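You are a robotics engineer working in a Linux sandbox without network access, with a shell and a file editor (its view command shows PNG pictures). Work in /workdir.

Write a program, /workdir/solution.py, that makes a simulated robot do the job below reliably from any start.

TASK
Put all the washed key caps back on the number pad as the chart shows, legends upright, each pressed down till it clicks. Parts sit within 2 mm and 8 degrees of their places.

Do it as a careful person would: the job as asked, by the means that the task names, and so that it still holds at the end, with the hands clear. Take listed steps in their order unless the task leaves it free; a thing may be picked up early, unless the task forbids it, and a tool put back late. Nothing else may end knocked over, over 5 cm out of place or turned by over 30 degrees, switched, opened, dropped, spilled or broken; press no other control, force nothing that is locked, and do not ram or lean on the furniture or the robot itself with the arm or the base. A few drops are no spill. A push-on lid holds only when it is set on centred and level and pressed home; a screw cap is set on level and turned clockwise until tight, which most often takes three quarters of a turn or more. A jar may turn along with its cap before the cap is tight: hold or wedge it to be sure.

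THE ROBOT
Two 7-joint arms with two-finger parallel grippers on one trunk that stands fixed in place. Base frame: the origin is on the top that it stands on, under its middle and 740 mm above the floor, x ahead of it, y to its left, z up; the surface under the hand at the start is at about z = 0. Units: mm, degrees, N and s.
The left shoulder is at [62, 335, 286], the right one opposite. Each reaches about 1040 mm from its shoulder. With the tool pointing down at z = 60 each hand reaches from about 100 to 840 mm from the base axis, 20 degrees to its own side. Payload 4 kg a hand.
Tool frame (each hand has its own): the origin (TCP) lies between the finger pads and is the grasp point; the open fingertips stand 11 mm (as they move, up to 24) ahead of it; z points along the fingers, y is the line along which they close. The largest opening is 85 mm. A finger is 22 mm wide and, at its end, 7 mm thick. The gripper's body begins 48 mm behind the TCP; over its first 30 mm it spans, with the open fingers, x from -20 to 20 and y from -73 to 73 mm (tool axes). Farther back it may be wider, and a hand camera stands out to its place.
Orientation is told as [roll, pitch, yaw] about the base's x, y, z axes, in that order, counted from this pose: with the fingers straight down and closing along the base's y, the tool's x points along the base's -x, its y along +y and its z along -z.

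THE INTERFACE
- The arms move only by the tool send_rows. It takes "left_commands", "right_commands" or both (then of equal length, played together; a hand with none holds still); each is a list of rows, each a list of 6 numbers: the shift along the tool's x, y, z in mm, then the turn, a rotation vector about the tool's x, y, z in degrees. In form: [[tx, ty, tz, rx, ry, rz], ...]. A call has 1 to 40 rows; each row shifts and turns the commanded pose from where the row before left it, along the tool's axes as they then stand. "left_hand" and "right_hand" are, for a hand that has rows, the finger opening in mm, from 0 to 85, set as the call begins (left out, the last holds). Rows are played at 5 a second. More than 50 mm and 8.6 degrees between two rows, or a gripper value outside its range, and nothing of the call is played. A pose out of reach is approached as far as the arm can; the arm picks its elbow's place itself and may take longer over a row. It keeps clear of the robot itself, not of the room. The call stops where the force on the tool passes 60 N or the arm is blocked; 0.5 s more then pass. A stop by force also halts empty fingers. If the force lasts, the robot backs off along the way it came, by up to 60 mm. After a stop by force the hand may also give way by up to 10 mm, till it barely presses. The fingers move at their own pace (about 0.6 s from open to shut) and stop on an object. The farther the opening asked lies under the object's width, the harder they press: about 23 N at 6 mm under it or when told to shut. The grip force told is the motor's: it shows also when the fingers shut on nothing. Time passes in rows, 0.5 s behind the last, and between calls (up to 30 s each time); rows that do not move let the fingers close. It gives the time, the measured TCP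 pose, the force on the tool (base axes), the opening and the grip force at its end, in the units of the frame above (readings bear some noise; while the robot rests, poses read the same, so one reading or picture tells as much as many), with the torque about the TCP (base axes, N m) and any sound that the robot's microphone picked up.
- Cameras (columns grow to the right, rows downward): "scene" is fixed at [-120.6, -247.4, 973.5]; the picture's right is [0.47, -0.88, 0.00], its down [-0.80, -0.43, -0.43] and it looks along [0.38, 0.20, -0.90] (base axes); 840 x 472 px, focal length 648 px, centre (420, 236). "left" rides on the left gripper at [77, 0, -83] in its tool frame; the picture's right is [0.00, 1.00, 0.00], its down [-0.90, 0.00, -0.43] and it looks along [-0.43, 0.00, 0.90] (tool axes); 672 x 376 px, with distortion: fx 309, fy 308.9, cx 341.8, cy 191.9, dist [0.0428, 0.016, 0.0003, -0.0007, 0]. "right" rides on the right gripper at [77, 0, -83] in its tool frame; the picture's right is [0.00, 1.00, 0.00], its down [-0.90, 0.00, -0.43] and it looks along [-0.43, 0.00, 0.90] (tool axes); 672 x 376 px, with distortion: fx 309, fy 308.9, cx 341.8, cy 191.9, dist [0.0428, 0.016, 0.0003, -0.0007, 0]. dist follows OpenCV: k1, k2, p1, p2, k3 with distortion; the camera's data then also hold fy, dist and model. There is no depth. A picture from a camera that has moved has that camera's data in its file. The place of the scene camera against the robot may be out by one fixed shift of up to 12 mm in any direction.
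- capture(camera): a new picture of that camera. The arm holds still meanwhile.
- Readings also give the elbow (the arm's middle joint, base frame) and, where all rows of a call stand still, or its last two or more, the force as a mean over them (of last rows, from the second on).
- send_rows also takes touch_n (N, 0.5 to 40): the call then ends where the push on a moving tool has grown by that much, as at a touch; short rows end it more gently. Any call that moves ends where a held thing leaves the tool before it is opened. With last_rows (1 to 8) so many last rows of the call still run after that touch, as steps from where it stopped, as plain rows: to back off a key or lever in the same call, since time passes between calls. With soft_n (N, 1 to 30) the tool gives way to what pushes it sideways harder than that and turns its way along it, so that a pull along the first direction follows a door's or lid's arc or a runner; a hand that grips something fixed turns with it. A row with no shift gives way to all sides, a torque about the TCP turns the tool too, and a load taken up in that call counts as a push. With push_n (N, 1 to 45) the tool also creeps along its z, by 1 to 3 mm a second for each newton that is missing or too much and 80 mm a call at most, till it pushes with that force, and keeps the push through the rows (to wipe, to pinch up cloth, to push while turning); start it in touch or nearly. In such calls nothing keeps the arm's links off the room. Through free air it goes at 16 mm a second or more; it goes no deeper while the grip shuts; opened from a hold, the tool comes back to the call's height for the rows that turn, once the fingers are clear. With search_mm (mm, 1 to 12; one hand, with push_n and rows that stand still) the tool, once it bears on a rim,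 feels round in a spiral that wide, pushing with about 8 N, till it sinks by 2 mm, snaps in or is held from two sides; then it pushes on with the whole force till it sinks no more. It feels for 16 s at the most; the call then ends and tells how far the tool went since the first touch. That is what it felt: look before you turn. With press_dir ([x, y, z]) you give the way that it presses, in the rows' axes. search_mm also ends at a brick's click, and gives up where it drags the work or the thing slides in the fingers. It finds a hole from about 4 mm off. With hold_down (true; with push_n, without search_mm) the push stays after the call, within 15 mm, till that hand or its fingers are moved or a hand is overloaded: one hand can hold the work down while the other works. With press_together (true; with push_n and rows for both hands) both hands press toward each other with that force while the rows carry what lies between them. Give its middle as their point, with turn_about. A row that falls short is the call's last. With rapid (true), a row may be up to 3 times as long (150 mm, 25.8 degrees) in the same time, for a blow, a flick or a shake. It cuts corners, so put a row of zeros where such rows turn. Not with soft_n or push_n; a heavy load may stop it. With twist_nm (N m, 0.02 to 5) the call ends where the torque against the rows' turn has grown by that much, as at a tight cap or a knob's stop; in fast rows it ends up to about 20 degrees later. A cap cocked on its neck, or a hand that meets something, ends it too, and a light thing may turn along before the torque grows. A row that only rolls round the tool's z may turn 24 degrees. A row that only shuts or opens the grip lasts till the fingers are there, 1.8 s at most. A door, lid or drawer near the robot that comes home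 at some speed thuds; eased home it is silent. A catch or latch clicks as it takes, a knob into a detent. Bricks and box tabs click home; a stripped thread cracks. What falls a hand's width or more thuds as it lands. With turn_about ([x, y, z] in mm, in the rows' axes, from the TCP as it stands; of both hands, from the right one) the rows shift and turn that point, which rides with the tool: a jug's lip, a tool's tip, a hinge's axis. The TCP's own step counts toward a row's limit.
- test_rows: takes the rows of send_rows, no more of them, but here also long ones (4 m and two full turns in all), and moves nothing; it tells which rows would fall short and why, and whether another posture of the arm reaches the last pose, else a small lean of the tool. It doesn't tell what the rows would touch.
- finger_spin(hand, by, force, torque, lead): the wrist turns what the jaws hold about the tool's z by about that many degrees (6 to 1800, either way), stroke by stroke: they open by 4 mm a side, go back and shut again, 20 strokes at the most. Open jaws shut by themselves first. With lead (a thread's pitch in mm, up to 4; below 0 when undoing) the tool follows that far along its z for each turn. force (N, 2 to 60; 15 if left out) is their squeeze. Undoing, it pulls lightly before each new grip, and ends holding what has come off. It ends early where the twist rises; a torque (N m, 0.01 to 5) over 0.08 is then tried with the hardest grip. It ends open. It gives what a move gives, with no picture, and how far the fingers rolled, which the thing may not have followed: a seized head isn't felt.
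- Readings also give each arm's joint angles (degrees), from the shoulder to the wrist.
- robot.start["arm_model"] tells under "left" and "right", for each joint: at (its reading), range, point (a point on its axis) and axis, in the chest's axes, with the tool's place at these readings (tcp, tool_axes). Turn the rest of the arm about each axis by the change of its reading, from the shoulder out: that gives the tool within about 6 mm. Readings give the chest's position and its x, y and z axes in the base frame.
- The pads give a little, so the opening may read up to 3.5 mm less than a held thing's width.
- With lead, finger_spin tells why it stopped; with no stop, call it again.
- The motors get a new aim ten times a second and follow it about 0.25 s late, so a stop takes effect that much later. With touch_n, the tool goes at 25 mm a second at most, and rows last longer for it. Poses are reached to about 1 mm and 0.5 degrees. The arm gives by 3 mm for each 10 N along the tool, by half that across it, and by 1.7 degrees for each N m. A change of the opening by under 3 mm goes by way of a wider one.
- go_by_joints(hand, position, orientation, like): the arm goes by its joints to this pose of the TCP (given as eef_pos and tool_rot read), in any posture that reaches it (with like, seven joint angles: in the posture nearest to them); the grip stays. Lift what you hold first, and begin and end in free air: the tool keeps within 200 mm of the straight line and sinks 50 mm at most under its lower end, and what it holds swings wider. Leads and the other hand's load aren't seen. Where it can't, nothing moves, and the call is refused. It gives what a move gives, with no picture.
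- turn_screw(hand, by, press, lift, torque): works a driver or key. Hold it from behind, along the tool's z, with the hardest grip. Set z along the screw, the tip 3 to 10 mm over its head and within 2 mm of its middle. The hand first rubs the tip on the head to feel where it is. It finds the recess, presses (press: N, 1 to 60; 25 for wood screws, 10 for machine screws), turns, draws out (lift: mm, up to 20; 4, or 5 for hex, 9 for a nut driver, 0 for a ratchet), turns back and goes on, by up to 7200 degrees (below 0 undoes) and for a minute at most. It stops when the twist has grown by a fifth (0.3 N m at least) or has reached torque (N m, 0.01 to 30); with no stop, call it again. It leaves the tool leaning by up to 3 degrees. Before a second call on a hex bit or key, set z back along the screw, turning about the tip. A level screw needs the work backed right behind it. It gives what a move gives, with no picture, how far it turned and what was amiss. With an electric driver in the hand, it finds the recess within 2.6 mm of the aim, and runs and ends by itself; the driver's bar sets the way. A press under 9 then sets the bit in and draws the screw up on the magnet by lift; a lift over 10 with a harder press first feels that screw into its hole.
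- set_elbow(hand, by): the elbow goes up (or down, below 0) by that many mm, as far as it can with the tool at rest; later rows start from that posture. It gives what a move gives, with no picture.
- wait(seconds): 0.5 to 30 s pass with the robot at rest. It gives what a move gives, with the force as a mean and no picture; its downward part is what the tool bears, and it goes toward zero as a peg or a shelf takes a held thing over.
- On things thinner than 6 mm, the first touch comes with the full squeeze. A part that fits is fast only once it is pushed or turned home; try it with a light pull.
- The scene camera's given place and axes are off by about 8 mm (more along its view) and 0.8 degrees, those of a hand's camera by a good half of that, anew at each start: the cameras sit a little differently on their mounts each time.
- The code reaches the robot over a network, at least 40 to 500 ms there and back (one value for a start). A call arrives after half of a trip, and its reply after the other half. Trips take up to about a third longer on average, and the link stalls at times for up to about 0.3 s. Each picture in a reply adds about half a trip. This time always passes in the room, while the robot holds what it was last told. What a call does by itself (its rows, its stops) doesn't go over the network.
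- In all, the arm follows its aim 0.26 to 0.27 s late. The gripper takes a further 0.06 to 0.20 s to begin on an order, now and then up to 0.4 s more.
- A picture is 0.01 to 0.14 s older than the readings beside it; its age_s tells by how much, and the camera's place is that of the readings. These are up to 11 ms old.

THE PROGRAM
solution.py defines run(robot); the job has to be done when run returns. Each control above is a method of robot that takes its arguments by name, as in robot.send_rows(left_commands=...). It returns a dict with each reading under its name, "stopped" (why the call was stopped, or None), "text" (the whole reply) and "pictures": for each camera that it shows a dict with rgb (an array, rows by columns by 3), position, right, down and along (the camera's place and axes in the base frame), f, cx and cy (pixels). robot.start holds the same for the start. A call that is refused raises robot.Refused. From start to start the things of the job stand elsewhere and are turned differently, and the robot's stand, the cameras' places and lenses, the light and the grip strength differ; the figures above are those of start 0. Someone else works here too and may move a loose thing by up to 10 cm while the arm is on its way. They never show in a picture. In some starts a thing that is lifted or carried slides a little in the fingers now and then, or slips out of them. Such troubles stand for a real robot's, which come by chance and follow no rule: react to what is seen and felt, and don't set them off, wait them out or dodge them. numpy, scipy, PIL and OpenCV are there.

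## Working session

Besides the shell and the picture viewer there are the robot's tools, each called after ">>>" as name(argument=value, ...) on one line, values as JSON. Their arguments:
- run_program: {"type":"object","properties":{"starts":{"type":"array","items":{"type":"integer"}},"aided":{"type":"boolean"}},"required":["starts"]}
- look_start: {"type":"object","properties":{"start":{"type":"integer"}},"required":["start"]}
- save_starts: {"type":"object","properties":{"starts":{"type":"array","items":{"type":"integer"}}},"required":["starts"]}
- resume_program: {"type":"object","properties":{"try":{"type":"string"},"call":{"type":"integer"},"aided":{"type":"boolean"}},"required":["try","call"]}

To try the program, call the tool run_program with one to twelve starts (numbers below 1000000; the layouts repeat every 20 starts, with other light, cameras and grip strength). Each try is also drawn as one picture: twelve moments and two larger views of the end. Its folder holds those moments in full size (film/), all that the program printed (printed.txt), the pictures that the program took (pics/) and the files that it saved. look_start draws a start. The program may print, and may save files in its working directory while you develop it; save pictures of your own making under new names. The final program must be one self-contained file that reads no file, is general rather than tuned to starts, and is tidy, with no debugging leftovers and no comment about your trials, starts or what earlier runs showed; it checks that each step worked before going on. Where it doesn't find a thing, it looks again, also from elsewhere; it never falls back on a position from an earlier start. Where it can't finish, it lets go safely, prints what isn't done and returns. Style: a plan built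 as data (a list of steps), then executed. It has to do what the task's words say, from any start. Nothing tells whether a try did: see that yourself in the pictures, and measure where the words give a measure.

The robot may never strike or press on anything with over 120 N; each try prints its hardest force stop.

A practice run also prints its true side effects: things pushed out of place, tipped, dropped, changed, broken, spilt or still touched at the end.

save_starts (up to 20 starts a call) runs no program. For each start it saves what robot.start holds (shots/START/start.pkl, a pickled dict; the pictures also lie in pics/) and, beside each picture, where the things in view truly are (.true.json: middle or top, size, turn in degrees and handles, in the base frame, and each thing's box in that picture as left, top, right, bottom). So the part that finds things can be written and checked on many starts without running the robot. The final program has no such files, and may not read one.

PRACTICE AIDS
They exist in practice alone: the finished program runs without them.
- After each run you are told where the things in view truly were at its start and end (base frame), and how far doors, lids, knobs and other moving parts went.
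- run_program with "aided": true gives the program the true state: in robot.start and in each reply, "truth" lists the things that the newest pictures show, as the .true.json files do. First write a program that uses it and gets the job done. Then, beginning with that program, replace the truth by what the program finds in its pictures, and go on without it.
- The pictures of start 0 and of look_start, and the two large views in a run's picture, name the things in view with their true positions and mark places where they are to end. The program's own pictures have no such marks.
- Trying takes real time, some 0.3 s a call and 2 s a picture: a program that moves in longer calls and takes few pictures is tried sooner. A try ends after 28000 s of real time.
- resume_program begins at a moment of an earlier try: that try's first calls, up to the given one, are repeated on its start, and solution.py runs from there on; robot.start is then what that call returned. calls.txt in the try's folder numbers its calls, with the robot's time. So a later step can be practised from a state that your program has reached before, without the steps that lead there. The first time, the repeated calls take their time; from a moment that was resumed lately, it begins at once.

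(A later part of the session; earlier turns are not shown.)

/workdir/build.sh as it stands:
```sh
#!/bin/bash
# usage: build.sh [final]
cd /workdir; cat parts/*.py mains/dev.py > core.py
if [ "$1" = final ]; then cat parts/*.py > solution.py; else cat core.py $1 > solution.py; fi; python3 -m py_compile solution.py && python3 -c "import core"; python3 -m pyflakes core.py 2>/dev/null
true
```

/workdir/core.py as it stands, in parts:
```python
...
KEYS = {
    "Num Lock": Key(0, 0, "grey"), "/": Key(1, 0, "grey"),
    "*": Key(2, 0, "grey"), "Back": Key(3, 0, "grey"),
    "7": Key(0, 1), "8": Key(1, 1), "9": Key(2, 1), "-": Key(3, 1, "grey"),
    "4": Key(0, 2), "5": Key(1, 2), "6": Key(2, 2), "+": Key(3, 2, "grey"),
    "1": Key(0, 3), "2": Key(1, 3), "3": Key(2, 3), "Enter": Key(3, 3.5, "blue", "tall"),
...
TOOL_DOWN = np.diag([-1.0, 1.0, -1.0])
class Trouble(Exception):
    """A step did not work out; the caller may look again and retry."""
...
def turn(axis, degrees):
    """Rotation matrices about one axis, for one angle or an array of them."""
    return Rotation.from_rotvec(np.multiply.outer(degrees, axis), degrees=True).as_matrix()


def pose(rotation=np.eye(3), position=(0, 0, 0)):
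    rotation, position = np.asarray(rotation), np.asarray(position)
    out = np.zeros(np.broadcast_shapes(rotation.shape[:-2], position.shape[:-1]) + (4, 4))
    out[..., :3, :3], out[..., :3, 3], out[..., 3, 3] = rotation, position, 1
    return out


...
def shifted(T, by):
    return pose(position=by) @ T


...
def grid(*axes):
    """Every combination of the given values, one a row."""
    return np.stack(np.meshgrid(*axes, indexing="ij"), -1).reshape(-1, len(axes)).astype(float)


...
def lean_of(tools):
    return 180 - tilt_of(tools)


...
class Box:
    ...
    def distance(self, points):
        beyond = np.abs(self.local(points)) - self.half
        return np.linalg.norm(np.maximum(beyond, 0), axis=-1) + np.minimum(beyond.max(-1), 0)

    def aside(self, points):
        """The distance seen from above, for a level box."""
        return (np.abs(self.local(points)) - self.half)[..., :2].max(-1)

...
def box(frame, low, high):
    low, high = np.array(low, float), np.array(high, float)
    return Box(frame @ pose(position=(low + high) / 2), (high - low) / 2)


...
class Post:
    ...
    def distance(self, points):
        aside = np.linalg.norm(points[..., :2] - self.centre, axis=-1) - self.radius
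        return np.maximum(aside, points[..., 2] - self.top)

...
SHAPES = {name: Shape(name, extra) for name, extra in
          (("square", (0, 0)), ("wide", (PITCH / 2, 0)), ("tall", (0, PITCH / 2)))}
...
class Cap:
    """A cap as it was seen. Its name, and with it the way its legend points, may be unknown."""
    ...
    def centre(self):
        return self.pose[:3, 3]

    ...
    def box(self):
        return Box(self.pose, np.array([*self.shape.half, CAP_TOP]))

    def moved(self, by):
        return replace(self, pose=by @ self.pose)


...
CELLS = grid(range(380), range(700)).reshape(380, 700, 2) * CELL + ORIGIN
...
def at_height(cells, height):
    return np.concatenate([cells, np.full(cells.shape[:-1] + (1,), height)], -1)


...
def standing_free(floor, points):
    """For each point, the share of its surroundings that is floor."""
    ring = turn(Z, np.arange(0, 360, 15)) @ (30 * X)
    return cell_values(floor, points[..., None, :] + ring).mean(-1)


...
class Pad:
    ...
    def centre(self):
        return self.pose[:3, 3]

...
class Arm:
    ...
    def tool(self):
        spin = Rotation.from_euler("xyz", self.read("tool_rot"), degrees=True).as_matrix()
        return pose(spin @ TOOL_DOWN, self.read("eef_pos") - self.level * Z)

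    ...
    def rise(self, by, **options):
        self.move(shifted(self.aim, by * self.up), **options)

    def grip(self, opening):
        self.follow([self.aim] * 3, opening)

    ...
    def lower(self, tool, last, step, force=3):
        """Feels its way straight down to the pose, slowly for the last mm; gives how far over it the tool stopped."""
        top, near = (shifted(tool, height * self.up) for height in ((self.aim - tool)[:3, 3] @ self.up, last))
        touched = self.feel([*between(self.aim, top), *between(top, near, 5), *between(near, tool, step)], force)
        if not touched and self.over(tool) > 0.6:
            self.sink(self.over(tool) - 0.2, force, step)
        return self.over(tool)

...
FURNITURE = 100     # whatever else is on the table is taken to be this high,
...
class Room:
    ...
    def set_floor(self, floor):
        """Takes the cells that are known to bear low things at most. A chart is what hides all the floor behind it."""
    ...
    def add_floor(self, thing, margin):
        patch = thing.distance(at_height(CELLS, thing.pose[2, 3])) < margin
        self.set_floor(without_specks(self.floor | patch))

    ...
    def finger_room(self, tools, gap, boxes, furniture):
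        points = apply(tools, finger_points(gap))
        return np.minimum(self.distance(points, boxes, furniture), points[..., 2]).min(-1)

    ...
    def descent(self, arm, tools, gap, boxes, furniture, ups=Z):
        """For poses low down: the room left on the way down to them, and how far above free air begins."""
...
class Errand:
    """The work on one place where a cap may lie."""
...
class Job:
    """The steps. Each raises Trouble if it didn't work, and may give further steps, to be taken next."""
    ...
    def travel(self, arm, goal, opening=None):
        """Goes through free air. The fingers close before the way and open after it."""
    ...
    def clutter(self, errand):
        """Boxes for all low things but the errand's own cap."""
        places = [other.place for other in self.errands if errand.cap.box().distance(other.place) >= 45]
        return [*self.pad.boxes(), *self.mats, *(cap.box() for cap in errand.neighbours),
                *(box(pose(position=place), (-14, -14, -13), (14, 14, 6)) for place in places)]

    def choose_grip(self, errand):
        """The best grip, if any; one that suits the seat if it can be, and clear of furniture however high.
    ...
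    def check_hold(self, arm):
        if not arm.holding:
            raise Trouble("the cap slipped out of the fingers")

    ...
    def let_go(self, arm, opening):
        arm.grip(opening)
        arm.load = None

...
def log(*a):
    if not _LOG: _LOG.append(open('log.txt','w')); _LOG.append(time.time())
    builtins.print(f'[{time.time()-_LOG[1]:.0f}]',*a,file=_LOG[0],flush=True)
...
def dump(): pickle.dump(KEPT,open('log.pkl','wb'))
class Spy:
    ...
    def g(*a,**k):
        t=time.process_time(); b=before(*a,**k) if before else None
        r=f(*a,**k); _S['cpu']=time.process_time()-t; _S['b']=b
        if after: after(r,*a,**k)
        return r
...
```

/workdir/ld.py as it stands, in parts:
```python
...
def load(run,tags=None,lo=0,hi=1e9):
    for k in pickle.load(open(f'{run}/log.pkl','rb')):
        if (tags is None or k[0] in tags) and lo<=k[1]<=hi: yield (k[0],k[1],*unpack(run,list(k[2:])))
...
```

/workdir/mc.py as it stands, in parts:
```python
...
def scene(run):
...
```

View /workdir/v/a.png

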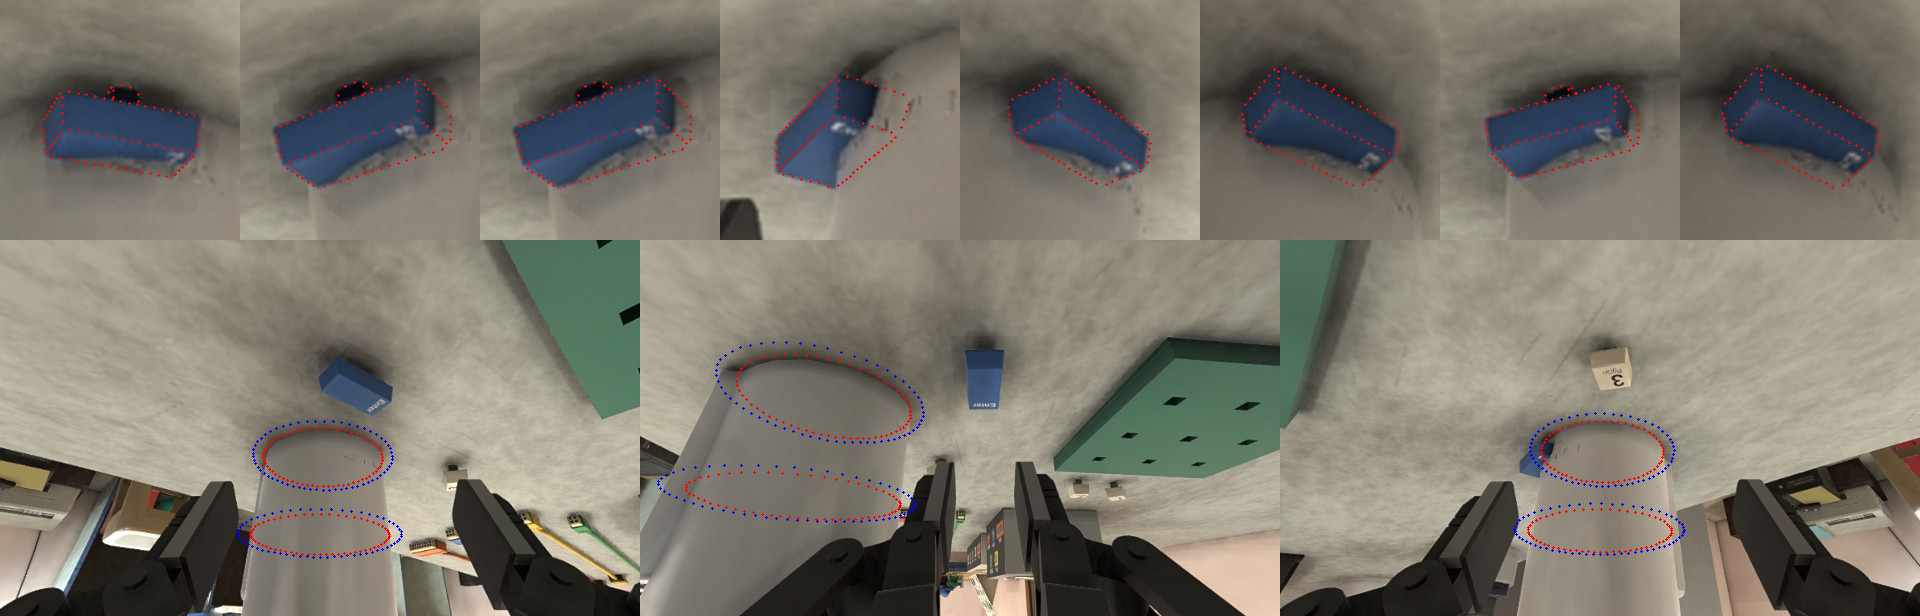

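```bash
cd /workdir && ls v/scene_* | tr '\n' ' '; cat > t51.py <<'E'
from mc import *
job=scene([f'runs/{f[8:-4]}' for f in glob.glob('v/scene_*') if int(re.search(r'start(\d+)',f)[1])%20==19][0])
job.pad.seated=[n for n in KEYS if n!='Enter']
for R in (55,49):
    for p in job.room.stand[3:]: p.radius=R
    cap=Cap(SHAPES['wide'],pose(turn(Z,-81),[104,-311.5,9]))
    job.room.set_floor(job.floor0); print('free',standing_free(job.room.floor,cap.centre)); job.room.add_floor(cap.box(),18)
    e=Errand(cap.centre,cap=cap); job.errands=[e]; t=time.time(); g=job.choose_grip(e)
    if g: tool=cap.pose@g.hold; print(R,g.arm.side,g.width,g.opening,lean_of(tool),tool.round(2).tolist(),g.up,g.cost,time.time()-t)
    else: print(R,None,time.time()-t)
    rng=np.random.default_rng(0)
    for r in (48,54,60,66,72,80):
        res=[]
        for k in range(4):
            a=rng.uniform(-40,100); c=np.append(job.arms[1].kinematics.shoulder[:2],9)+turn(Z,a)@(r*X)
            cap=Cap(SHAPES['square'],pose(turn(Z,rng.uniform(0,360)),c))
            job.room.set_floor(job.floor0); job.room.add_floor(cap.box(),18)
            e=Errand(cap.centre,cap=cap); job.errands=[e]; g=job.choose_grip(e)
            res.append((round(a),g and (g.arm.side[0],round(g.width),round(lean_of(cap.pose@g.hold)))))
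        print(R,r,res,flush=True)
E
time timeout 500 python3 t51.py
```

```text
v/scene_017_start43.pkl v/scene_017_start44.pkl v/scene_017_start47.pkl v/scene_017_start53.pkl v/scene_017_start55.pkl v/scene_017_start56.pkl v/scene_019_start9.pkl v/scene_020_start12.pkl v/scene_022_start68.pkl v/scene_022_start77.pkl v/scene_022_start78.pkl v/scene_022_start79.pkl v/scene_022_start83.pkl v/scene_022_start91.pkl v/scene_022_start93.pkl v/scene_022_start96.pkl v/scene_023_start100.pkl v/scene_023_start102.pkl v/scene_023_start104.pkl v/scene_023_start105.pkl v/scene_023_start106.pkl v/scene_023_start107.pkl v/scene_023_start108.pkl v/scene_023_start109.pkl v/scene_023_start112.pkl v/scene_023_start115.pkl v/scene_024_start120.pkl v/scene_024_start121.pkl v/scene_024_start123.pkl v/scene_024_start125.pkl v/scene_024_start130.pkl v/scene_024_start131.pkl v/scene_024_start133.pkl v/scene_024_start134.pkl v/scene_024_start136.pkl v/scene_024_start137.pkl v/scene_024_start138.pkl v/scene_024_start139.pkl free 0.7083333333333334
55 None 12.610748291015625
55 48 [(49, None), (-34, None), (74, None), (45, None)]
55 54 [(36, None), (74, None), (80, None), (62, None)]
55 60 [(81, None), (2, None), (-36, ('r', 18, 38)), (54, ('r', 18, 45))]
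55 66 [(46, ('r', 18, 38)), (100, None), (56, ('r', 18, 38)), (56, ('r', 18, 38))]
55 72 [(-21, ('r', 18, 38)), (34, ('r', 18, 38)), (28, ('r', 18, 38)), (91, ('r', 18, 38))]
55 80 [(40, ('r', 18, 38)), (43, ('r', 18, 38)), (15, ('r', 18, 38)), (-8, ('r', 18, 38))]
free 0.7083333333333334
49 None 11.714608907699585
49 48 [(49, None), (-34, None), (74, None), (45, None)]
49 54 [(36, None), (74, None), (80, None), (62, ('r', 18, 45))]
49 60 [(81, ('r', 25, 40)), (2, ('r', 18, 38)), (-36, ('r', 18, 38)), (54, ('r', 18, 38))]
49 66 [(46, ('r', 18, 38)), (100, ('r', 20, 40)), (56, ('r', 18, 38)), (56, ('r', 18, 38))]
49 72 [(-21, ('r', 18, 38)), (34, ('r', 18, 38)), (28, ('r', 18, 38)), (91, ('r', 18, 38))]
49 80 [(40, ('r', 18, 38)), (43, ('r', 18, 38)), (15, ('r', 18, 38)), (-8, ('r', 18, 38))]
real	5m34.134s
user	5m33.740s
sys	0m0.509s
```

```bash
cd /workdir && mkdir -p vers/v10 && cp parts/* vers/v10/ && cat > mains/exp7.py <<'E'

_insert=Job.insert; _dropped=[]; _where=[]; _rng=np.random.default_rng(int(time.time()*1000)%100000); _T0=time.time()
def misplace(self,errand):
    arm=errand.grip.arm; boxes=self.clutter(errand)
    depth=self.room.aside[...,0]; P=at_height(CELLS,0)
    ok=(depth>12)&(depth<30)&(np.linalg.norm(CELLS-errand.cap.centre[:2],axis=-1)<125)&(CELLS[...,0]>40)
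    cand=P[ok]
    others=np.array([e.place for e in self.errands if e is not errand]+_where+[errand.cap.centre])
    cand=cand[np.linalg.norm(cand[:,None,:2]-others[:,:2],axis=-1).min(1)>35]
    cand=cand[np.min([t.distance(cand+9*Z) for t in self.room.stand],0)>14] if len(cand) else cand
    if not len(cand): return False
    for c in cand[_rng.permutation(len(cand))[:12]]:
        yaw,lean=grid(range(0,360,20),(0,12,25,-12)).T
        R=turn(Z,yaw)@TOOL_DOWN@turn(Y,-lean)
        tools=pose(R,c+(np.where(lean==0,10.5,19)[:,None]*Z)-R@arm.load.centre)
        left,hov=self.room.descent(arm,tools,26,boxes,FURNITURE)
        left=np.minimum(left,self.room.finger_room(tools,26,boxes,FURNITURE))
        good=np.flatnonzero(left>2)
        if not len(good): continue
        i=_rng.choice(good)
        try: self.travel(arm,shifted(tools[i],hov[i]*Z))
        except Trouble:
            self.check_hold(arm); continue
        arm.lower(tools[i],6,3)
        log('PRINT dropping',errand.cap.name,arm.load.moved(arm.tool).centre,'lean',lean[i]); _where.append(c); _dropped.append(errand.cap.name)
        self.let_go(arm,arm.gap+10); arm.rise(hov[i]); return True
    return False
def insert(self,errand):
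    if errand.cap.name in _dropped or len(self.progress)>1 or len(_dropped)>=9 or not misplace(self,errand): return _insert(self,errand)
    self.errands.remove(errand)
    raise Trouble('misplaced')
insert.__name__='insert'
Job.insert=insert
_examine=Job.examine
def examine(self,errand):
    if time.time()-_T0>3000: raise KeyError('out of time '+str(self.pad.free))
    return _examine(self,errand)
Job.examine=examine
_instrument=instrument
def instrument():
    _instrument()
    def pr(*a):
        log('PRINT',*a)
        if 'is on' in a[0]: dump()
        elif 'the pad' in a[0]: builtins.print(*a)
    globals()['print']=pr
E
./build.sh mains/exp7.py
```

```text
(no output)
```

>>> run_program(starts=[434,400,401,403,404,408,410,413,417,419,429,436], aided=true)

```text
start 434: the program ran to its end; ended at 2335 s after 930 calls; force stops 0; side effects: none; picture: runs/032_start434/film.png
truly, at the start (base frame, mm): lock key cap middle [210.0, -14.0, 9.0], turned 84.0 degrees; slash key cap middle [225.0, -332.0, 9.0], turned 163.0 degrees; star key cap middle [197.0, 87.0, 9.0], turned 177.0 degrees; back key cap middle [403.0, 161.0, 9.0], turned 98.0 degrees; seven key cap middle [165.0, 33.0, 9.0], turned 89.0 degrees; eight key cap middle [121.0, 234.0, 9.0], turned 142.0 degrees; nine key cap middle [171.0, 140.0, 9.0], turned -161.0 degrees; minus key cap middle [394.0, 28.0, 9.0], turned 99.0 degrees; four key cap middle [94.0, 97.0, 9.0], turned 173.0 degrees; five key cap middle [322.0, -324.0, 9.0], turned 78.0 degrees; six key cap middle [333.0, 71.0, 14.0], turned 59.0 degrees; plus key cap middle [131.0, -115.0, 9.0], turned -88.0 degrees; one key cap middle [404.0, -205.0, 9.0], turned 90.0 degrees; two key cap middle [338.0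, 270.0, 9.0], turned -4.0 degrees; three key cap middle [117.0, -163.0, 9.0], turned -161.0 degrees; enter key cap middle [164.0, -75.0, 9.0], turned -74.0 degrees
truly, at the end (base frame, mm): lock key cap middle [340.0, 18.0, 17.0], turned -90.0 degrees; slash key cap middle [340.0, -1.0, 17.0], turned -91.0 degrees; star key cap middle [340.0, -20.0, 17.0], turned -90.0 degrees; back key cap middle [341.0, -39.0, 17.0], turned -90.0 degrees; seven key cap middle [321.0, 18.0, 17.0], turned -90.0 degrees; eight key cap middle [321.0, -1.0, 17.0], turned -90.0 degrees; nine key cap middle [321.0, -20.0, 17.0], turned -90.0 degrees; minus key cap middle [321.0, -39.0, 17.0], turned -90.0 degrees; four key cap middle [302.0, 18.0, 17.0], turned -90.0 degrees; five key cap middle [302.0, -1.0, 17.0], turned -90.0 degrees; six key cap middle [302.0, -20.0, 17.0], turned -90.0 degrees; plus key cap middle [302.0, -39.0, 17.0], turned -91.0 degrees; one key cap middle [283.0, 18.0, 17.0], turned -90.0 degrees; two key cap middle [283.0, -1.0, 17.0], turned -90.0 degrees; three key cap middle [283.0, -20.0, 17.0], turned -91.0 degrees; enter key cap middle [274.0, -39.0, 17.0], turned -90.0 degrees
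All caps are on the pad.

start 400: the program ran to its end; ended at 2703 s after 970 calls; force stops 0; side effects: none; picture: runs/032_start400/film.png
truly, at the start (base frame, mm): lock key cap middle [105.0, 36.0, 9.0], turned 56.0 degrees; slash key cap middle [110.0, -136.0, 9.0], turned -129.0 degrees; back key cap middle [221.0, -13.0, 14.0], turned -24.0 degrees; seven key cap middle [404.0, -17.0, 9.0], turned 42.0 degrees; eight key cap middle [145.0, 41.0, 9.0], turned 7.0 degrees; nine key cap middle [137.0, -31.0, 9.0], turned -173.0 degrees; minus key cap middle [450.0, 84.0, 9.0], turned 89.0 degrees; four key cap middle [164.0, 6.0, 9.0], turned 3.0 degrees; five key cap middle [179.0, -136.0, 9.0], turned -144.0 degrees; six key cap middle [487.0, 106.0, 9.0], turned 156.0 degrees; one key cap middle [405.0, -220.0, 9.0], turned -105.0 degrees; two key cap middle [186.0, -276.0, 9.0], turned 20.0 degrees; three key cap middle [195.0, -81.0, 9.0], turned -169.0 degrees; zero key cap middle [409.0, -161.0, 9.0], turned 13.0 degrees; point key cap middle [164.0, 145.0, 9.0], turned -134.0 degrees; key chart middle [555.0, -190.0, 133.0], turned -94.0 degrees
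truly, at the end (base frame, mm): lock key cap middle [338.0, -83.0, 17.0], turned -90.0 degrees; slash key cap middle [338.0, -102.0, 17.0], turned -90.0 degrees; star key cap middle [338.0, -121.0, 17.0], turned -90.0 degrees; back key cap middle [338.0, -140.0, 17.0], turned -90.0 degrees; seven key cap middle [319.0, -83.0, 17.0], turned -90.0 degrees; eight key cap middle [319.0, -102.0, 17.0], turned -90.0 degrees; nine key cap middle [319.0, -121.0, 17.0], turned -89.0 degrees; minus key cap middle [319.0, -140.0, 17.0], turned -90.0 degrees; four key cap middle [300.0, -83.0, 17.0], turned -90.0 degrees; five key cap middle [300.0, -102.0, 17.0], turned -88.0 degrees; six key cap middle [300.0, -121.0, 17.0], turned -90.0 degrees; plus key cap middle [300.0, -140.0, 17.0], turned -90.0 degrees; one key cap middle [281.0, -83.0, 17.0], turned -90.0 degrees; two key cap middle [281.0, -102.0, 17.0], turned -90.0 degrees; three key cap middle [281.0, -121.0, 17.0], turned -90.0 degrees; enter key cap middle [271.0, -140.0, 17.0], turned -90.0 degrees
All caps are on the pad.

start 401: the program ran to its end; ended at 5729 s after 2078 calls; force stops 0; side effects: none; picture: runs/032_start401/film.png
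truly, at the start (base frame, mm): lock key cap middle [182.0, -16.0, 9.0], turned -29.0 degrees; slash key cap middle [143.0, -63.0, 9.0], turned 51.0 degrees; star key cap middle [207.0, -61.0, 9.0], turned -169.0 degrees; back key cap middle [388.0, 247.0, 9.0], turned -11.0 degrees; seven key cap middle [129.0, 43.0, 9.0], turned 167.0 degrees; eight key cap middle [406.0, 189.0, 9.0], turned 53.0 degrees; nine key cap middle [188.0, 151.0, 9.0], turned 122.0 degrees; minus key cap middle [325.0, 275.0, 9.0], turned 92.0 degrees; four key cap middle [197.0, 43.0, 9.0], turned 88.0 degrees; five key cap middle [393.0, -195.0, 9.0], turned -99.0 degrees; six key cap middle [393.0, 47.0, 9.0], turned -59.0 degrees; plus key cap middle [337.0, -297.0, 9.0], turned -71.0 degrees; one key cap middle [287.0, -294.0, 9.0], turned -45.0 degrees; two key cap middle [402.0, -68.0, 9.0], turned -39.0 degrees; three key cap middle [404.0, -268.0, 9.0], turned -120.0 degrees; enter key cap middle [156.0, -126.0, 9.0], turned 119.0 degrees
truly, at the end (base frame, mm): slash key cap middle [339.0, 0.0, 17.0], turned -90.0 degrees; star key cap middle [339.0, -19.0, 17.0], turned -90.0 degrees; back key cap middle [339.0, -38.0, 17.0], turned -89.0 degrees; seven key cap middle [320.0, 19.0, 17.0], turned -90.0 degrees; eight key cap middle [320.0, 0.0, 17.0], turned -90.0 degrees; nine key cap middle [320.0, -19.0, 17.0], turned -90.0 degrees; minus key cap middle [320.0, -38.0, 17.0], turned -90.0 degrees; four key cap middle [301.0, 19.0, 17.0], turned -89.0 degrees; five key cap middle [301.0, 0.0, 17.0], turned -89.0 degrees; six key cap middle [301.0, -19.0, 17.0], turned -90.0 degrees; plus key cap middle [301.0, -39.0, 17.0], turned -90.0 degrees; two key cap middle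 [282.0, -1.0, 17.0], turned -90.0 degrees; three key cap middle [282.0, -20.0, 17.0], turned -89.0 degrees; enter key cap middle [272.0, -39.0, 17.0], turned -90.0 degrees; zero key cap middle [263.0, 9.0, 17.0], turned -90.0 degrees; point key cap middle [263.0, -20.0, 17.0], turned -90.0 degrees
 in run
    try: _run(_S['spy'])
         ~~~~^^^^^^^^^^^
  File "solution.py", line 2188, in run
    execute(job, plan)
    ~~~~~~~^^^^^^^^^^^
  File "solution.py", line 2169, in execute
    further = action(*subjects) or []
              ~~~~~~^^^^^^^^^^^
  File "solution.py", line 2275, in g
    r=f(*a,**k); _S['cpu']=time.process_time()-t; _S['b']=b
  File "solution.py", line 2345, in examine
    if time.time()-_T0>3000: raise KeyError('out of time '+str(self.pad.free))
                             ^^^^^^^^^^^^^^^^^^^^^^^^^^^^^^^^^^^^^^^^^^^^^^^^^
KeyError: "out of time ['Num Lock', '1']"

start 403: the program ran to its end; ended at 3384 s after 1310 calls; force stops 0; side effects: none; picture: runs/032_start403/film.png
truly, at the start (base frame, mm): lock key cap middle [107.0, -41.0, 9.0], turned -153.0 degrees; slash key cap middle [143.0, -241.0, 9.0], turned 126.0 degrees; star key cap middle [430.0, -347.0, 9.0], turned -50.0 degrees; back key cap middle [179.0, -34.0, 9.0], turned -133.0 degrees; seven key cap middle [115.0, -191.0, 9.0], turned 116.0 degrees; eight key cap middle [397.0, 63.0, 9.0], turned 118.0 degrees; nine key cap middle [390.0, -275.0, 9.0], turned 114.0 degrees; minus key cap middle [139.0, -117.0, 9.0], turned 135.0 degrees; four key cap middle [345.0, 221.0, 9.0], turned -171.0 degrees; five key cap middle [225.0, -350.0, 9.0], turned -54.0 degrees; six key cap middle [299.0, 195.0, 9.0], turned 113.0 degrees; plus key cap middle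 [399.0, -219.0, 9.0], turned 97.0 degrees; one key cap middle [285.0, -349.0, 9.0], turned -131.0 degrees; two key cap middle [147.0, 21.0, 9.0], turned -4.0 degrees; three key cap middle [407.0, -164.0, 9.0], turned -126.0 degrees; enter key cap middle [396.0, -65.0, 9.0], turned 173.0 degrees
truly, at the end (base frame, mm): lock key cap middle [339.0, -32.0, 17.0], turned -88.0 degrees; slash key cap middle [339.0, -51.0, 17.0], turned -89.0 degrees; star key cap middle [340.0, -70.0, 17.0], turned -89.0 degrees; back key cap middle [340.0, -89.0, 17.0], turned -89.0 degrees; seven key cap middle [320.0, -32.0, 17.0], turned -88.0 degrees; eight key cap middle [320.0, -51.0, 17.0], turned -89.0 degrees; nine key cap middle [321.0, -70.0, 17.0], turned -88.0 degrees; minus key cap middle [321.0, -89.0, 17.0], turned -88.0 degrees; four key cap middle [301.0, -33.0, 17.0], turned -88.0 degrees; five key cap middle [301.0, -52.0, 17.0], turned -89.0 degrees; six key cap middle [302.0, -71.0, 17.0], turned -89.0 degrees; plus key cap middle [302.0, -90.0, 17.0], turned -91.0 degrees; one key cap middle [282.0, -33.0, 17.0], turned -89.0 degrees; two key cap middle [282.0, -52.0, 17.0], turned -89.0 degrees; three key cap middle [283.0, -71.0, 17.0], turned -88.0 degrees; enter key cap middle [274.0, -91.0, 17.0], turned -87.0 degrees
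All caps are on the pad.

start 404: the program ran to its end; ended at 2688 s after 1054 calls; force stops 0; side effects: none; picture: runs/032_start404/film.png
truly, at the start (base frame, mm): lock key cap middle [418.0, 80.0, 9.0], turned -168.0 degrees; slash key cap middle [451.0, -391.0, 9.0], turned -100.0 degrees; star key cap middle [396.0, -185.0, 9.0], turned -30.0 degrees; back key cap middle [155.0, 56.0, 9.0], turned 59.0 degrees; seven key cap middle [148.0, -120.0, 9.0], turned 69.0 degrees; eight key cap middle [414.0, 43.0, 9.0], turned 74.0 degrees; nine key cap middle [255.0, -377.0, 9.0], turned 148.0 degrees; minus key cap middle [72.0, -72.0, 9.0], turned -100.0 degrees; four key cap middle [168.0, -170.0, 9.0], turned 89.0 degrees; five key cap middle [219.0, -61.0, 9.0], turned -158.0 degrees; six key cap middle [294.0, -29.0, 14.0], turned -167.0 degrees; plus key cap middle [131.0, -294.0, 9.0], turned -177.0 degrees; one key cap middle [240.0, -169.0, 9.0], turned -179.0 degrees; two key cap middle [190.0, -134.0, 9.0], turned 78.0 degrees; three key cap middle [386.0, -382.0, 9.0], turned 18.0 degrees; enter key cap middle [109.0, -182.0, 9.0], turned -144.0 degrees
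truly, at the end (base frame, mm): lock key cap middle [340.0, -81.0, 17.0], turned -90.0 degrees; slash key cap middle [340.0, -100.0, 17.0], turned -90.0 degrees; star key cap middle [340.0, -119.0, 17.0], turned -90.0 degrees; back key cap middle [340.0, -138.0, 17.0], turned -90.0 degrees; seven key cap middle [321.0, -81.0, 17.0], turned -90.0 degrees; eight key cap middle [321.0, -100.0, 17.0], turned -91.0 degrees; nine key cap middle [321.0, -119.0, 17.0], turned -90.0 degrees; minus key cap middle [321.0, -138.0, 17.0], turned -90.0 degrees; four key cap middle [302.0, -81.0, 17.0], turned -90.0 degrees; five key cap middle [302.0, -100.0, 17.0], turned -90.0 degrees; six key cap middle [302.0, -119.0, 17.0], turned -90.0 degrees; plus key cap middle [301.0, -138.0, 17.0], turned -90.0 degrees; one key cap middle [282.0, -81.0, 17.0], turned -91.0 degrees; two key cap middle [282.0, -100.0, 17.0], turned -90.0 degrees; three key cap middle [282.0, -119.0, 17.0], turned -90.0 degrees; enter key cap middle [273.0, -138.0, 17.0], turned -89.0 degrees
All caps are on the pad.

start 408: the program ran to its end; ended at 2994 s after 1075 calls; force stops 0; side effects: none; picture: runs/032_start408/film.png
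truly, at the start (base frame, mm): lock key cap middle [350.0, 36.0, 9.0], turned 122.0 degrees; slash key cap middle [278.0, -496.0, 9.0], turned -101.0 degrees; star key cap middle [363.0, -356.0, 9.0], turned -158.0 degrees; back key cap middle [71.0, 72.0, 9.0], turned -17.0 degrees; seven key cap middle [182.0, -421.0, 9.0], turned 166.0 degrees; eight key cap middle [301.0, 109.0, 9.0], turned 67.0 degrees; nine key cap middle [90.0, -161.0, 9.0], turned -161.0 degrees; minus key cap middle [358.0, -177.0, 9.0], turned -17.0 degrees; four key cap middle [141.0, 75.0, 9.0], turned -8.0 degrees; five key cap middle [119.0, -106.0, 9.0], turned -169.0 degrees; six key cap middle [350.0, -100.0, 9.0], turned 93.0 degrees; plus key cap middle [134.0, -184.0, 9.0], turned -55.0 degrees; one key cap middle [374.0, -280.0, 9.0], turned -123.0 degrees; three key cap middle [295.0, -427.0, 9.0], turned -2.0 degrees; enter key cap middle [130.0, -421.0, 9.0], turned 100.0 degrees; zero key cap middle [191.0, 108.0, 9.0], turned -62.0 degrees
truly, at the end (base frame, mm): lock key cap middle [288.0, -132.0, 17.0], turned -89.0 degrees; slash key cap middle [288.0, -151.0, 17.0], turned -88.0 degrees; star key cap middle [288.0, -170.0, 17.0], turned -90.0 degrees; back key cap middle [288.0, -189.0, 17.0], turned -89.0 degrees; seven key cap middle [269.0, -132.0, 17.0], turned -90.0 degrees; eight key cap middle [269.0, -151.0, 17.0], turned -90.0 degrees; nine key cap middle [269.0, -170.0, 17.0], turned -90.0 degrees; minus key cap middle [269.0, -189.0, 17.0], turned -90.0 degrees; four key cap middle [250.0, -132.0, 17.0], turned -90.0 degrees; five key cap middle [250.0, -151.0, 17.0], turned -89.0 degrees; six key cap middle [250.0, -170.0, 17.0], turned -89.0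 degrees; plus key cap middle [250.0, -189.0, 17.0], turned -90.0 degrees; one key cap middle [231.0, -132.0, 17.0], turned -89.0 degrees; two key cap middle [231.0, -151.0, 17.0], turned -89.0 degrees; three key cap middle [231.0, -171.0, 17.0], turned -89.0 degrees; enter key cap middle [222.0, -190.0, 17.0], turned -90.0 degrees
All caps are on the pad.

start 410: the program ran to its end; ended at 2574 s after 920 calls; force stops 0; side effects: none; picture: runs/032_start410/film.png
truly, at the start (base frame, mm): lock key cap middle [193.0, 157.0, 9.0], turned 67.0 degrees; slash key cap middle [91.0, -227.0, 9.0], turned 73.0 degrees; star key cap middle [211.0, -103.0, 9.0], turned 146.0 degrees; back key cap middle [341.0, 215.0, 9.0], turned 70.0 degrees; seven key cap middle [388.0, -347.0, 9.0], turned -104.0 degrees; eight key cap middle [242.0, 211.0, 9.0], turned 30.0 degrees; nine key cap middle [182.0, 30.0, 9.0], turned -77.0 degrees; minus key cap middle [409.0, 97.0, 9.0], turned -40.0 degrees; four key cap middle [161.0, -59.0, 9.0], turned -147.0 degrees; five key cap middle [168.0, -213.0, 9.0], turned 170.0 degrees; six key cap middle [493.0, 172.0, 9.0], turned -171.0 degrees; plus key cap middle [411.0, -175.0, 9.0], turned 171.0 degrees; one key cap middle [314.0, -331.0, 9.0], turned -80.0 degrees; two key cap middle [269.0, -4.0, 9.0], turned 80.0 degrees; three key cap middle [404.0, -298.0, 9.0], turned 86.0 degrees; enter key cap middle [111.0, -58.0, 9.0], turned -31.0 degrees
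truly, at the end (base frame, mm): lock key cap middle [340.0, -30.0, 17.0], turned -90.0 degrees; slash key cap middle [341.0, -49.0, 17.0], turned -89.0 degrees; star key cap middle [341.0, -69.0, 17.0], turned -90.0 degrees; back key cap middle [341.0, -88.0, 17.0], turned -89.0 degrees; seven key cap middle [321.0, -31.0, 17.0], turned -89.0 degrees; eight key cap middle [322.0, -50.0, 17.0], turned -89.0 degrees; nine key cap middle [322.0, -69.0, 17.0], turned -88.0 degrees; minus key cap middle [322.0, -88.0, 17.0], turned -89.0 degrees; four key cap middle [302.0, -31.0, 17.0], turned -89.0 degrees; five key cap middle [303.0, -50.0, 17.0], turned -89.0 degrees; six key cap middle [303.0, -69.0, 17.0], turned -92.0 degrees; plus key cap middle [303.0, -88.0, 17.0], turned -90.0 degrees; one key cap middle [283.0, -31.0, 17.0], turned -91.0 degrees; two key cap middle [284.0, -50.0, 17.0], turned -89.0 degrees; three key cap middle [284.0, -69.0, 17.0], turned -89.0 degrees; enter key cap middle [274.0, -88.0, 17.0], turned -88.0 degrees
All caps are on the pad.

start 413: the program ran to its end; ended at 2470 s after 1010 calls; force stops 0; side effects: none; picture: runs/032_start413/film.png
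truly, at the start (base frame, mm): lock key cap middle [99.0, 104.0, 9.0], turned -2.0 degrees; slash key cap middle [211.0, -82.0, 9.0], turned -113.0 degrees; star key cap middle [321.0, -334.0, 9.0], turned 25.0 degrees; back key cap middle [199.0, 205.0, 9.0], turned -15.0 degrees; seven key cap middle [395.0, -61.0, 9.0], turned -22.0 degrees; eight key cap middle [110.0, 170.0, 9.0], turned 62.0 degrees; nine key cap middle [163.0, -154.0, 9.0], turned -30.0 degrees; minus key cap middle [157.0, 20.0, 9.0], turned -171.0 degrees; four key cap middle [155.0, -24.0, 9.0], turned -49.0 degrees; five key cap middle [329.0, -82.0, 9.0], turned 21.0 degrees; six key cap middle [142.0, 228.0, 9.0], turned -23.0 degrees; plus key cap middle [400.0, -11.0, 9.0], turned -2.0 degrees; one key cap middle [347.0, -274.0, 9.0], turned 140.0 degrees; two key cap middle [394.0, 157.0, 9.0], turned 126.0 degrees; three key cap middle [110.0, 14.0, 9.0], turned 100.0 degrees; enter key cap middle [82.0, -125.0, 9.0], turned -30.0 degrees
truly, at the end (base frame, mm): lock key cap middle [337.0, 18.0, 17.0], turned -91.0 degrees; slash key cap middle [337.0, -1.0, 17.0], turned -91.0 degrees; star key cap middle [337.0, -20.0, 17.0], turned -92.0 degrees; back key cap middle [337.0, -39.0, 17.0], turned -91.0 degrees; seven key cap middle [318.0, 18.0, 17.0], turned -91.0 degrees; eight key cap middle [318.0, -1.0, 17.0], turned -91.0 degrees; nine key cap middle [318.0, -20.0, 17.0], turned -91.0 degrees; minus key cap middle [318.0, -39.0, 17.0], turned -91.0 degrees; four key cap middle [299.0, 19.0, 17.0], turned -91.0 degrees; five key cap middle [299.0, 0.0, 17.0], turned -91.0 degrees; six key cap middle [299.0, -19.0, 17.0], turned -91.0 degrees; plus key cap middle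 [298.0, -38.0, 17.0], turned -91.0 degrees; one key cap middle [280.0, 19.0, 17.0], turned -90.0 degrees; two key cap middle [280.0, 0.0, 17.0], turned -91.0 degrees; three key cap middle [280.0, -19.0, 17.0], turned -92.0 degrees; enter key cap middle [270.0, -38.0, 17.0], turned -91.0 degrees
All caps are on the pad.

start 417: the program ran to its end; ended at 3817 s after 1298 calls; force stops 0; side effects: none; picture: runs/032_start417/film.png
truly, at the start (base frame, mm): lock key cap middle [114.0, 28.0, 9.0], turned 154.0 degrees; slash key cap middle [217.0, -139.0, 9.0], turned -53.0 degrees; star key cap middle [283.0, -412.0, 9.0], turned -150.0 degrees; back key cap middle [433.0, 63.0, 9.0], turned -140.0 degrees; seven key cap middle [417.0, -139.0, 9.0], turned -11.0 degrees; eight key cap middle [147.0, -59.0, 9.0], turned -60.0 degrees; nine key cap middle [150.0, -394.0, 9.0], turned 117.0 degrees; minus key cap middle [147.0, -102.0, 9.0], turned -134.0 degrees; four key cap middle [143.0, 114.0, 9.0], turned 7.0 degrees; five key cap middle [397.0, -90.0, 9.0], turned -64.0 degrees; six key cap middle [170.0, 24.0, 9.0], turned -8.0 degrees; plus key cap middle [225.0, -430.0, 9.0], turned -176.0 degrees; one key cap middle [187.0, -64.0, 9.0], turned -153.0 degrees; two key cap middle [433.0, 137.0, 9.0], turned 43.0 degrees; three key cap middle [372.0, -306.0, 14.0], turned 137.0 degrees; enter key cap middle [93.0, -237.0, 9.0], turned 131.0 degrees
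truly, at the end (base frame, mm): lock key cap middle [338.0, -80.0, 17.0], turned -89.0 degrees; slash key cap middle [338.0, -99.0, 17.0], turned -89.0 degrees; star key cap middle [339.0, -118.0, 17.0], turned -89.0 degrees; back key cap middle [339.0, -137.0, 17.0], turned -89.0 degrees; seven key cap middle [319.0, -80.0, 17.0], turned -89.0 degrees; eight key cap middle [319.0, -99.0, 17.0], turned -89.0 degrees; nine key cap middle [320.0, -118.0, 17.0], turned -89.0 degrees; minus key cap middle [320.0, -137.0, 17.0], turned -89.0 degrees; four key cap middle [300.0, -80.0, 17.0], turned -89.0 degrees; five key cap middle [300.0, -99.0, 17.0], turned -89.0 degrees; six key cap middle [301.0, -118.0, 17.0], turned -89.0 degrees; plus key cap middle [301.0, -138.0, 17.0], turned -89.0 degrees; one key cap middle [281.0, -81.0, 17.0], turned -90.0 degrees; two key cap middle [281.0, -100.0, 17.0], turned -89.0 degrees; three key cap middle [282.0, -119.0, 17.0], turned -89.0 degrees; enter key cap middle [272.0, -138.0, 17.0], turned -91.0 degrees
All caps are on the pad.

start 419: the program ran to its end; ended at 2835 s after 1016 calls; force stops 0; side effects: none; picture: runs/032_start419/film.png
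truly, at the start (base frame, mm): lock key cap middle [410.0, -296.0, 9.0], turned 94.0 degrees; slash key cap middle [185.0, 4.0, 9.0], turned -23.0 degrees; star key cap middle [401.0, -142.0, 9.0], turned 167.0 degrees; back key cap middle [416.0, 94.0, 9.0], turned 58.0 degrees; seven key cap middle [273.0, -450.0, 9.0], turned -175.0 degrees; nine key cap middle [417.0, -198.0, 9.0], turned -12.0 degrees; minus key cap middle [159.0, 103.0, 9.0], turned 149.0 degrees; four key cap middle [310.0, 116.0, 9.0], turned -97.0 degrees; five key cap middle [390.0, -280.0, 9.0], turned 107.0 degrees; six key cap middle [392.0, -35.0, 9.0], turned 109.0 degrees; plus key cap middle [301.0, -222.0, 9.0], turned 17.0 degrees; one key cap middle [316.0, -454.0, 9.0], turned -138.0 degrees; two key cap middle [356.0, 112.0, 9.0], turned 140.0 degrees; enter key cap middle [145.0, -275.0, 9.0], turned -172.0 degrees; zero key cap middle [115.0, -200.0, 9.0], turned -13.0 degrees; key chart middle [560.0, -190.0, 133.0], turned -85.0 degrees
truly, at the end (base frame, mm): lock key cap middle [339.0, -132.0, 17.0], turned -90.0 degrees; slash key cap middle [339.0, -151.0, 17.0], turned -90.0 degrees; star key cap middle [338.0, -170.0, 17.0], turned -90.0 degrees; back key cap middle [338.0, -189.0, 17.0], turned -90.0 degrees; seven key cap middle [320.0, -131.0, 17.0], turned -93.0 degrees; eight key cap middle [320.0, -151.0, 17.0], turned -89.0 degrees; nine key cap middle [319.0, -170.0, 17.0], turned -90.0 degrees; minus key cap middle [319.0, -189.0, 17.0], turned -90.0 degrees; four key cap middle [301.0, -131.0, 17.0], turned -91.0 degrees; five key cap middle [301.0, -150.0, 17.0], turned -91.0 degrees; six key cap middle [300.0, -169.0, 17.0], turned -90.0 degrees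; plus key cap middle [300.0, -188.0, 17.0], turned -91.0 degrees; one key cap middle [282.0, -131.0, 17.0], turned -90.0 degrees; two key cap middle [281.0, -150.0, 17.0], turned -91.0 degrees; three key cap middle [281.0, -169.0, 17.0], turned -91.0 degrees; enter key cap middle [272.0, -188.0, 17.0], turned -91.0 degrees
All caps are on the pad.

start 429: the program ran to its end; ended at 3114 s after 1208 calls; force stops 0; side effects: none; picture: runs/032_start429/film.png
truly, at the start (base frame, mm): lock key cap middle [183.0, 135.0, 9.0], turned 115.0 degrees; slash key cap middle [404.0, -128.0, 9.0], turned -123.0 degrees; star key cap middle [354.0, -270.0, 9.0], turned -78.0 degrees; back key cap middle [230.0, 263.0, 9.0], turned 180.0 degrees; seven key cap middle [275.0, -319.0, 9.0], turned 66.0 degrees; eight key cap middle [142.0, -10.0, 9.0], turned 58.0 degrees; nine key cap middle [431.0, -57.0, 9.0], turned 103.0 degrees; minus key cap middle [272.0, 270.0, 9.0], turned -29.0 degrees; four key cap middle [372.0, 84.0, 14.0], turned 42.0 degrees; five key cap middle [286.0, -68.0, 9.0], turned -10.0 degrees; six key cap middle [434.0, 2.0, 9.0], turned -33.0 degrees; plus key cap middle [477.0, -307.0, 9.0], turned 109.0 degrees; one key cap middle [98.0, -143.0, 9.0], turned 143.0 degrees; two key cap middle [205.0, 10.0, 9.0], turned 63.0 degrees; three key cap middle [183.0, 77.0, 9.0], turned -39.0 degrees; enter key cap middle [157.0, -263.0, 9.0], turned 70.0 degrees
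truly, at the end (base frame, mm): lock key cap middle [341.0, 18.0, 17.0], turned -91.0 degrees; slash key cap middle [341.0, -1.0, 17.0], turned -90.0 degrees; star key cap middle [341.0, -20.0, 17.0], turned -90.0 degrees; back key cap middle [341.0, -39.0, 17.0], turned -91.0 degrees; seven key cap middle [322.0, 18.0, 17.0], turned -91.0 degrees; eight key cap middle [322.0, -1.0, 17.0], turned -90.0 degrees; nine key cap middle [322.0, -20.0, 17.0], turned -90.0 degrees; minus key cap middle [322.0, -39.0, 17.0], turned -91.0 degrees; four key cap middle [303.0, 18.0, 17.0], turned -90.0 degrees; five key cap middle [303.0, -1.0, 17.0], turned -90.0 degrees; six key cap middle [303.0, -20.0, 17.0], turned -91.0 degrees; plus key cap middle [303.0, -39.0, 17.0], turned -91.0 degrees; one key cap middle [284.0, 19.0, 17.0], turned -90.0 degrees; two key cap middle [284.0, 0.0, 17.0], turned -90.0 degrees; three key cap middle [284.0, -19.0, 17.0], turned -90.0 degrees; enter key cap middle [274.0, -38.0, 17.0], turned -90.0 degrees
All caps are on the pad.

start 436: the program ran to its end; ended at 5828 s after 2004 calls; force stops 0; side effects: none; picture: runs/032_start436/film.png
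truly, at the start (base frame, mm): lock key cap middle [396.0, 21.0, 9.0], turned 163.0 degrees; slash key cap middle [271.0, -288.0, 9.0], turned 62.0 degrees; star key cap middle [383.0, -308.0, 9.0], turned -80.0 degrees; back key cap middle [307.0, 270.0, 9.0], turned -154.0 degrees; seven key cap middle [429.0, -155.0, 9.0], turned -5.0 degrees; eight key cap middle [187.0, -44.0, 9.0], turned -38.0 degrees; nine key cap middle [415.0, -64.0, 9.0], turned 24.0 degrees; minus key cap middle [450.0, 180.0, 9.0], turned 165.0 degrees; four key cap middle [182.0, 200.0, 9.0], turned -20.0 degrees; five key cap middle [377.0, -349.0, 9.0], turned 6.0 degrees; six key cap middle [170.0, 260.0, 9.0], turned 27.0 degrees; plus key cap middle [113.0, 14.0, 9.0], turned 23.0 degrees; one key cap middle [200.0, -87.0, 9.0], turned -3.0 degrees; two key cap middle [417.0, 100.0, 9.0], turned -99.0 degrees; three key cap middle [135.0, -65.0, 9.0], turned 13.0 degrees; enter key cap middle [217.0, -178.0, 10.0], turned -104.0 degrees
truly, at the end (base frame, mm): lock key cap middle [340.0, 23.0, 17.0], turned -89.0 degrees; slash key cap middle [340.0, 3.0, 17.0], turned -90.0 degrees; star key cap middle [341.0, -16.0, 17.0], turned -89.0 degrees; back key cap middle [341.0, -35.0, 17.0], turned -89.0 degrees; seven key cap middle [321.0, 22.0, 17.0], turned -90.0 degrees; eight key cap middle [321.0, 3.0, 17.0], turned -89.0 degrees; nine key cap middle [322.0, -16.0, 17.0], turned -90.0 degrees; minus key cap middle [541.0, 158.0, 9.0], turned -4.0 degrees; four key cap middle [302.0, 22.0, 17.0], turned -87.0 degrees; five key cap middle [302.0, 3.0, 17.0], turned -89.0 degrees; six key cap middle [302.0, -16.0, 17.0], turned -89.0 degrees; plus key cap middle [303.0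, -35.0, 17.0], turned -89.0 degrees; one key cap middle [283.0, 22.0, 17.0], turned -89.0 degrees; two key cap middle [283.0, 3.0, 17.0], turned -89.0 degrees; three key cap middle [283.0, -16.0, 17.0], turned -89.0 degrees; enter key cap middle [274.0, -35.0, 17.0], turned -89.0 degrees
, line 2307, in run
    try: _run(_S['spy'])
         ~~~~^^^^^^^^^^^
  File "solution.py", line 2188, in run
    execute(job, plan)
    ~~~~~~~^^^^^^^^^^^
  File "solution.py", line 2169, in execute
    further = action(*subjects) or []
              ~~~~~~^^^^^^^^^^^
  File "solution.py", line 2275, in g
    r=f(*a,**k); _S['cpu']=time.process_time()-t; _S['b']=b
  File "solution.py", line 2345, in examine
    if time.time()-_T0>3000: raise KeyError('out of time '+str(self.pad.free))
                             ^^^^^^^^^^^^^^^^^^^^^^^^^^^^^^^^^^^^^^^^^^^^^^^^^
KeyError: "out of time ['-']"
```

```bash
cd /workdir && ./build.sh final && cp solution.py vers/solution_v10.py; cat runs/032*/log.txt | grep -c "PRINT dropping"; grep -h "dropping \(Num\|1 \)" runs/032_start401/log.txt; grep -h "dropping -" runs/032_start436/log.txt; cat > t52.py <<'E'
import sys,re,numpy as np
run,x,y=sys.argv[1],float(sys.argv[2]),float(sys.argv[3]); on=False
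for l in open(run+'/log.txt'):
    if 'STEP' in l:
        m=re.search(r'array\(\[\s*(\S+?)\.,\s*(\S+?)\.,',l); on=bool(m) and np.hypot(float(m[1])-x,float(m[2])-y)<28
    if ' survey ' in l and 'STEP' not in l:
        P=[tuple(map(float,m)) for m in re.findall(r'\((-?\d+), (-?\d+), (\S+?)\)',l)]
        print(l[:8],'survey',len(P),[p for p in P if np.hypot(p[0]-x,p[1]-y)<40])
    if on and re.search('STEP|identify|PRINT|grip|seen',l): print(l.rstrip()[:150])
E
for p in $(grep -h "dropping \(Num\|1 \)" runs/032_start401/log.txt | sed -E 's/.*\[ *(\S+) +(\S+) .*\] lean.*/\1,\2/'); do python3 t52.py runs/032_start401 ${p/,/ } | head -24; echo; done; python3 t52.py runs/032_start436 541 158 | head -24
```

```text
108
[698] PRINT dropping 1 [ 254.14 -398.46   19.46] lean 12.0
[287] PRINT dropping - [509.9  161.28  19.01] lean 12.0
[214]  s survey 20 []
[774]  s survey 31 [(248.0, -412.0, 0.83)]
[1429] STEP examine #972 (array([ 248., -412.,   13.]), None)
[1445]  identify 4 None square [ 245.  -413.7    8.8] tilt 96.8 m 0.28 sh 0.37 st 0.34 sc 1.8 2.4s
[1801]   survey 25 [(248.0, -412.0, 0.92)]
[1995] STEP examine #1370 (array([ 248., -412.,   13.]), None)
[2008]  identify 4 None square [ 245.2 -413.4    8.8] tilt 96.8 m 0.31 sh 0.40 st 0.34 sc 3.0 2.9s
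[2275]   survey 38 [(248.0, -412.0, 1.0)]
[2304] STEP examine #1593 (array([ 248., -412.,   13.]), None)
[2319]  identify 4 None square [ 245.  -413.6    8.8] tilt 96.8 m 0.00 sh 0.48 st 0.43 sc 8.9 2.0s
[2774]   survey 40 [(248.0, -412.0, 1.0)]
[2848] STEP examine #1970 (array([ 248., -412.,   13.]), None)
[2865]  identify 4 None square [ 245.1 -413.6    8.8] tilt 96.8 m 0.00 sh 0.41 st 0.40 sc 5.3 2.0s

[185]  s survey 21 []
[779]  s survey 29 [(538.0, 160.0, 0.71)]
[1348] STEP examine #902 (array([538., 160.,  13.]), None)
[1374]  identify 4 None square [541.3 157.6   8.8] tilt 96.8 m 0.00 sh 0.34 st 0.27 sc 1.7 2.3s
[1617]   survey 23 [(528.0, 160.0, 0.71), (546.0, 162.0, 0.75)]
[1792] STEP examine #1178 (array([528., 160.,  13.]), None)
[1804]  identify 2 None square [531.5 157.6   8.8] tilt 96.8 m 0.00 sh 0.25 st 0.13 sc -1.7 0.7s
[1822] STEP examine #1196 (array([546., 162.,  13.]), None)
[1842]  identify 4 None square [541.1 157.4   8.8] tilt 96.8 m 0.00 sh 0.48 st 0.36 sc 8.0 1.9s
[2047]   survey 38 []
[2573]   survey 47 [(560.0, 146.0, 0.54), (532.0, 156.0, 0.67), (530.0, 124.0, 0.33)]
[2587] STEP examine #1711 (array([560., 146.,  13.]), None)
[2604]  identify 4 None square [550.  156.2   8.8] tilt 96.8 m 0.30 sh 0.37 st 0.03 sc 0.6 3.3s
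[2662] STEP examine #1762 (array([532., 156.,  13.]), None)
[2679]  identify 4 None square [541.2 157.3   8.8] tilt 96.8 m 0.00 sh 0.30 st 0.23 sc -0.1 2.1s
```

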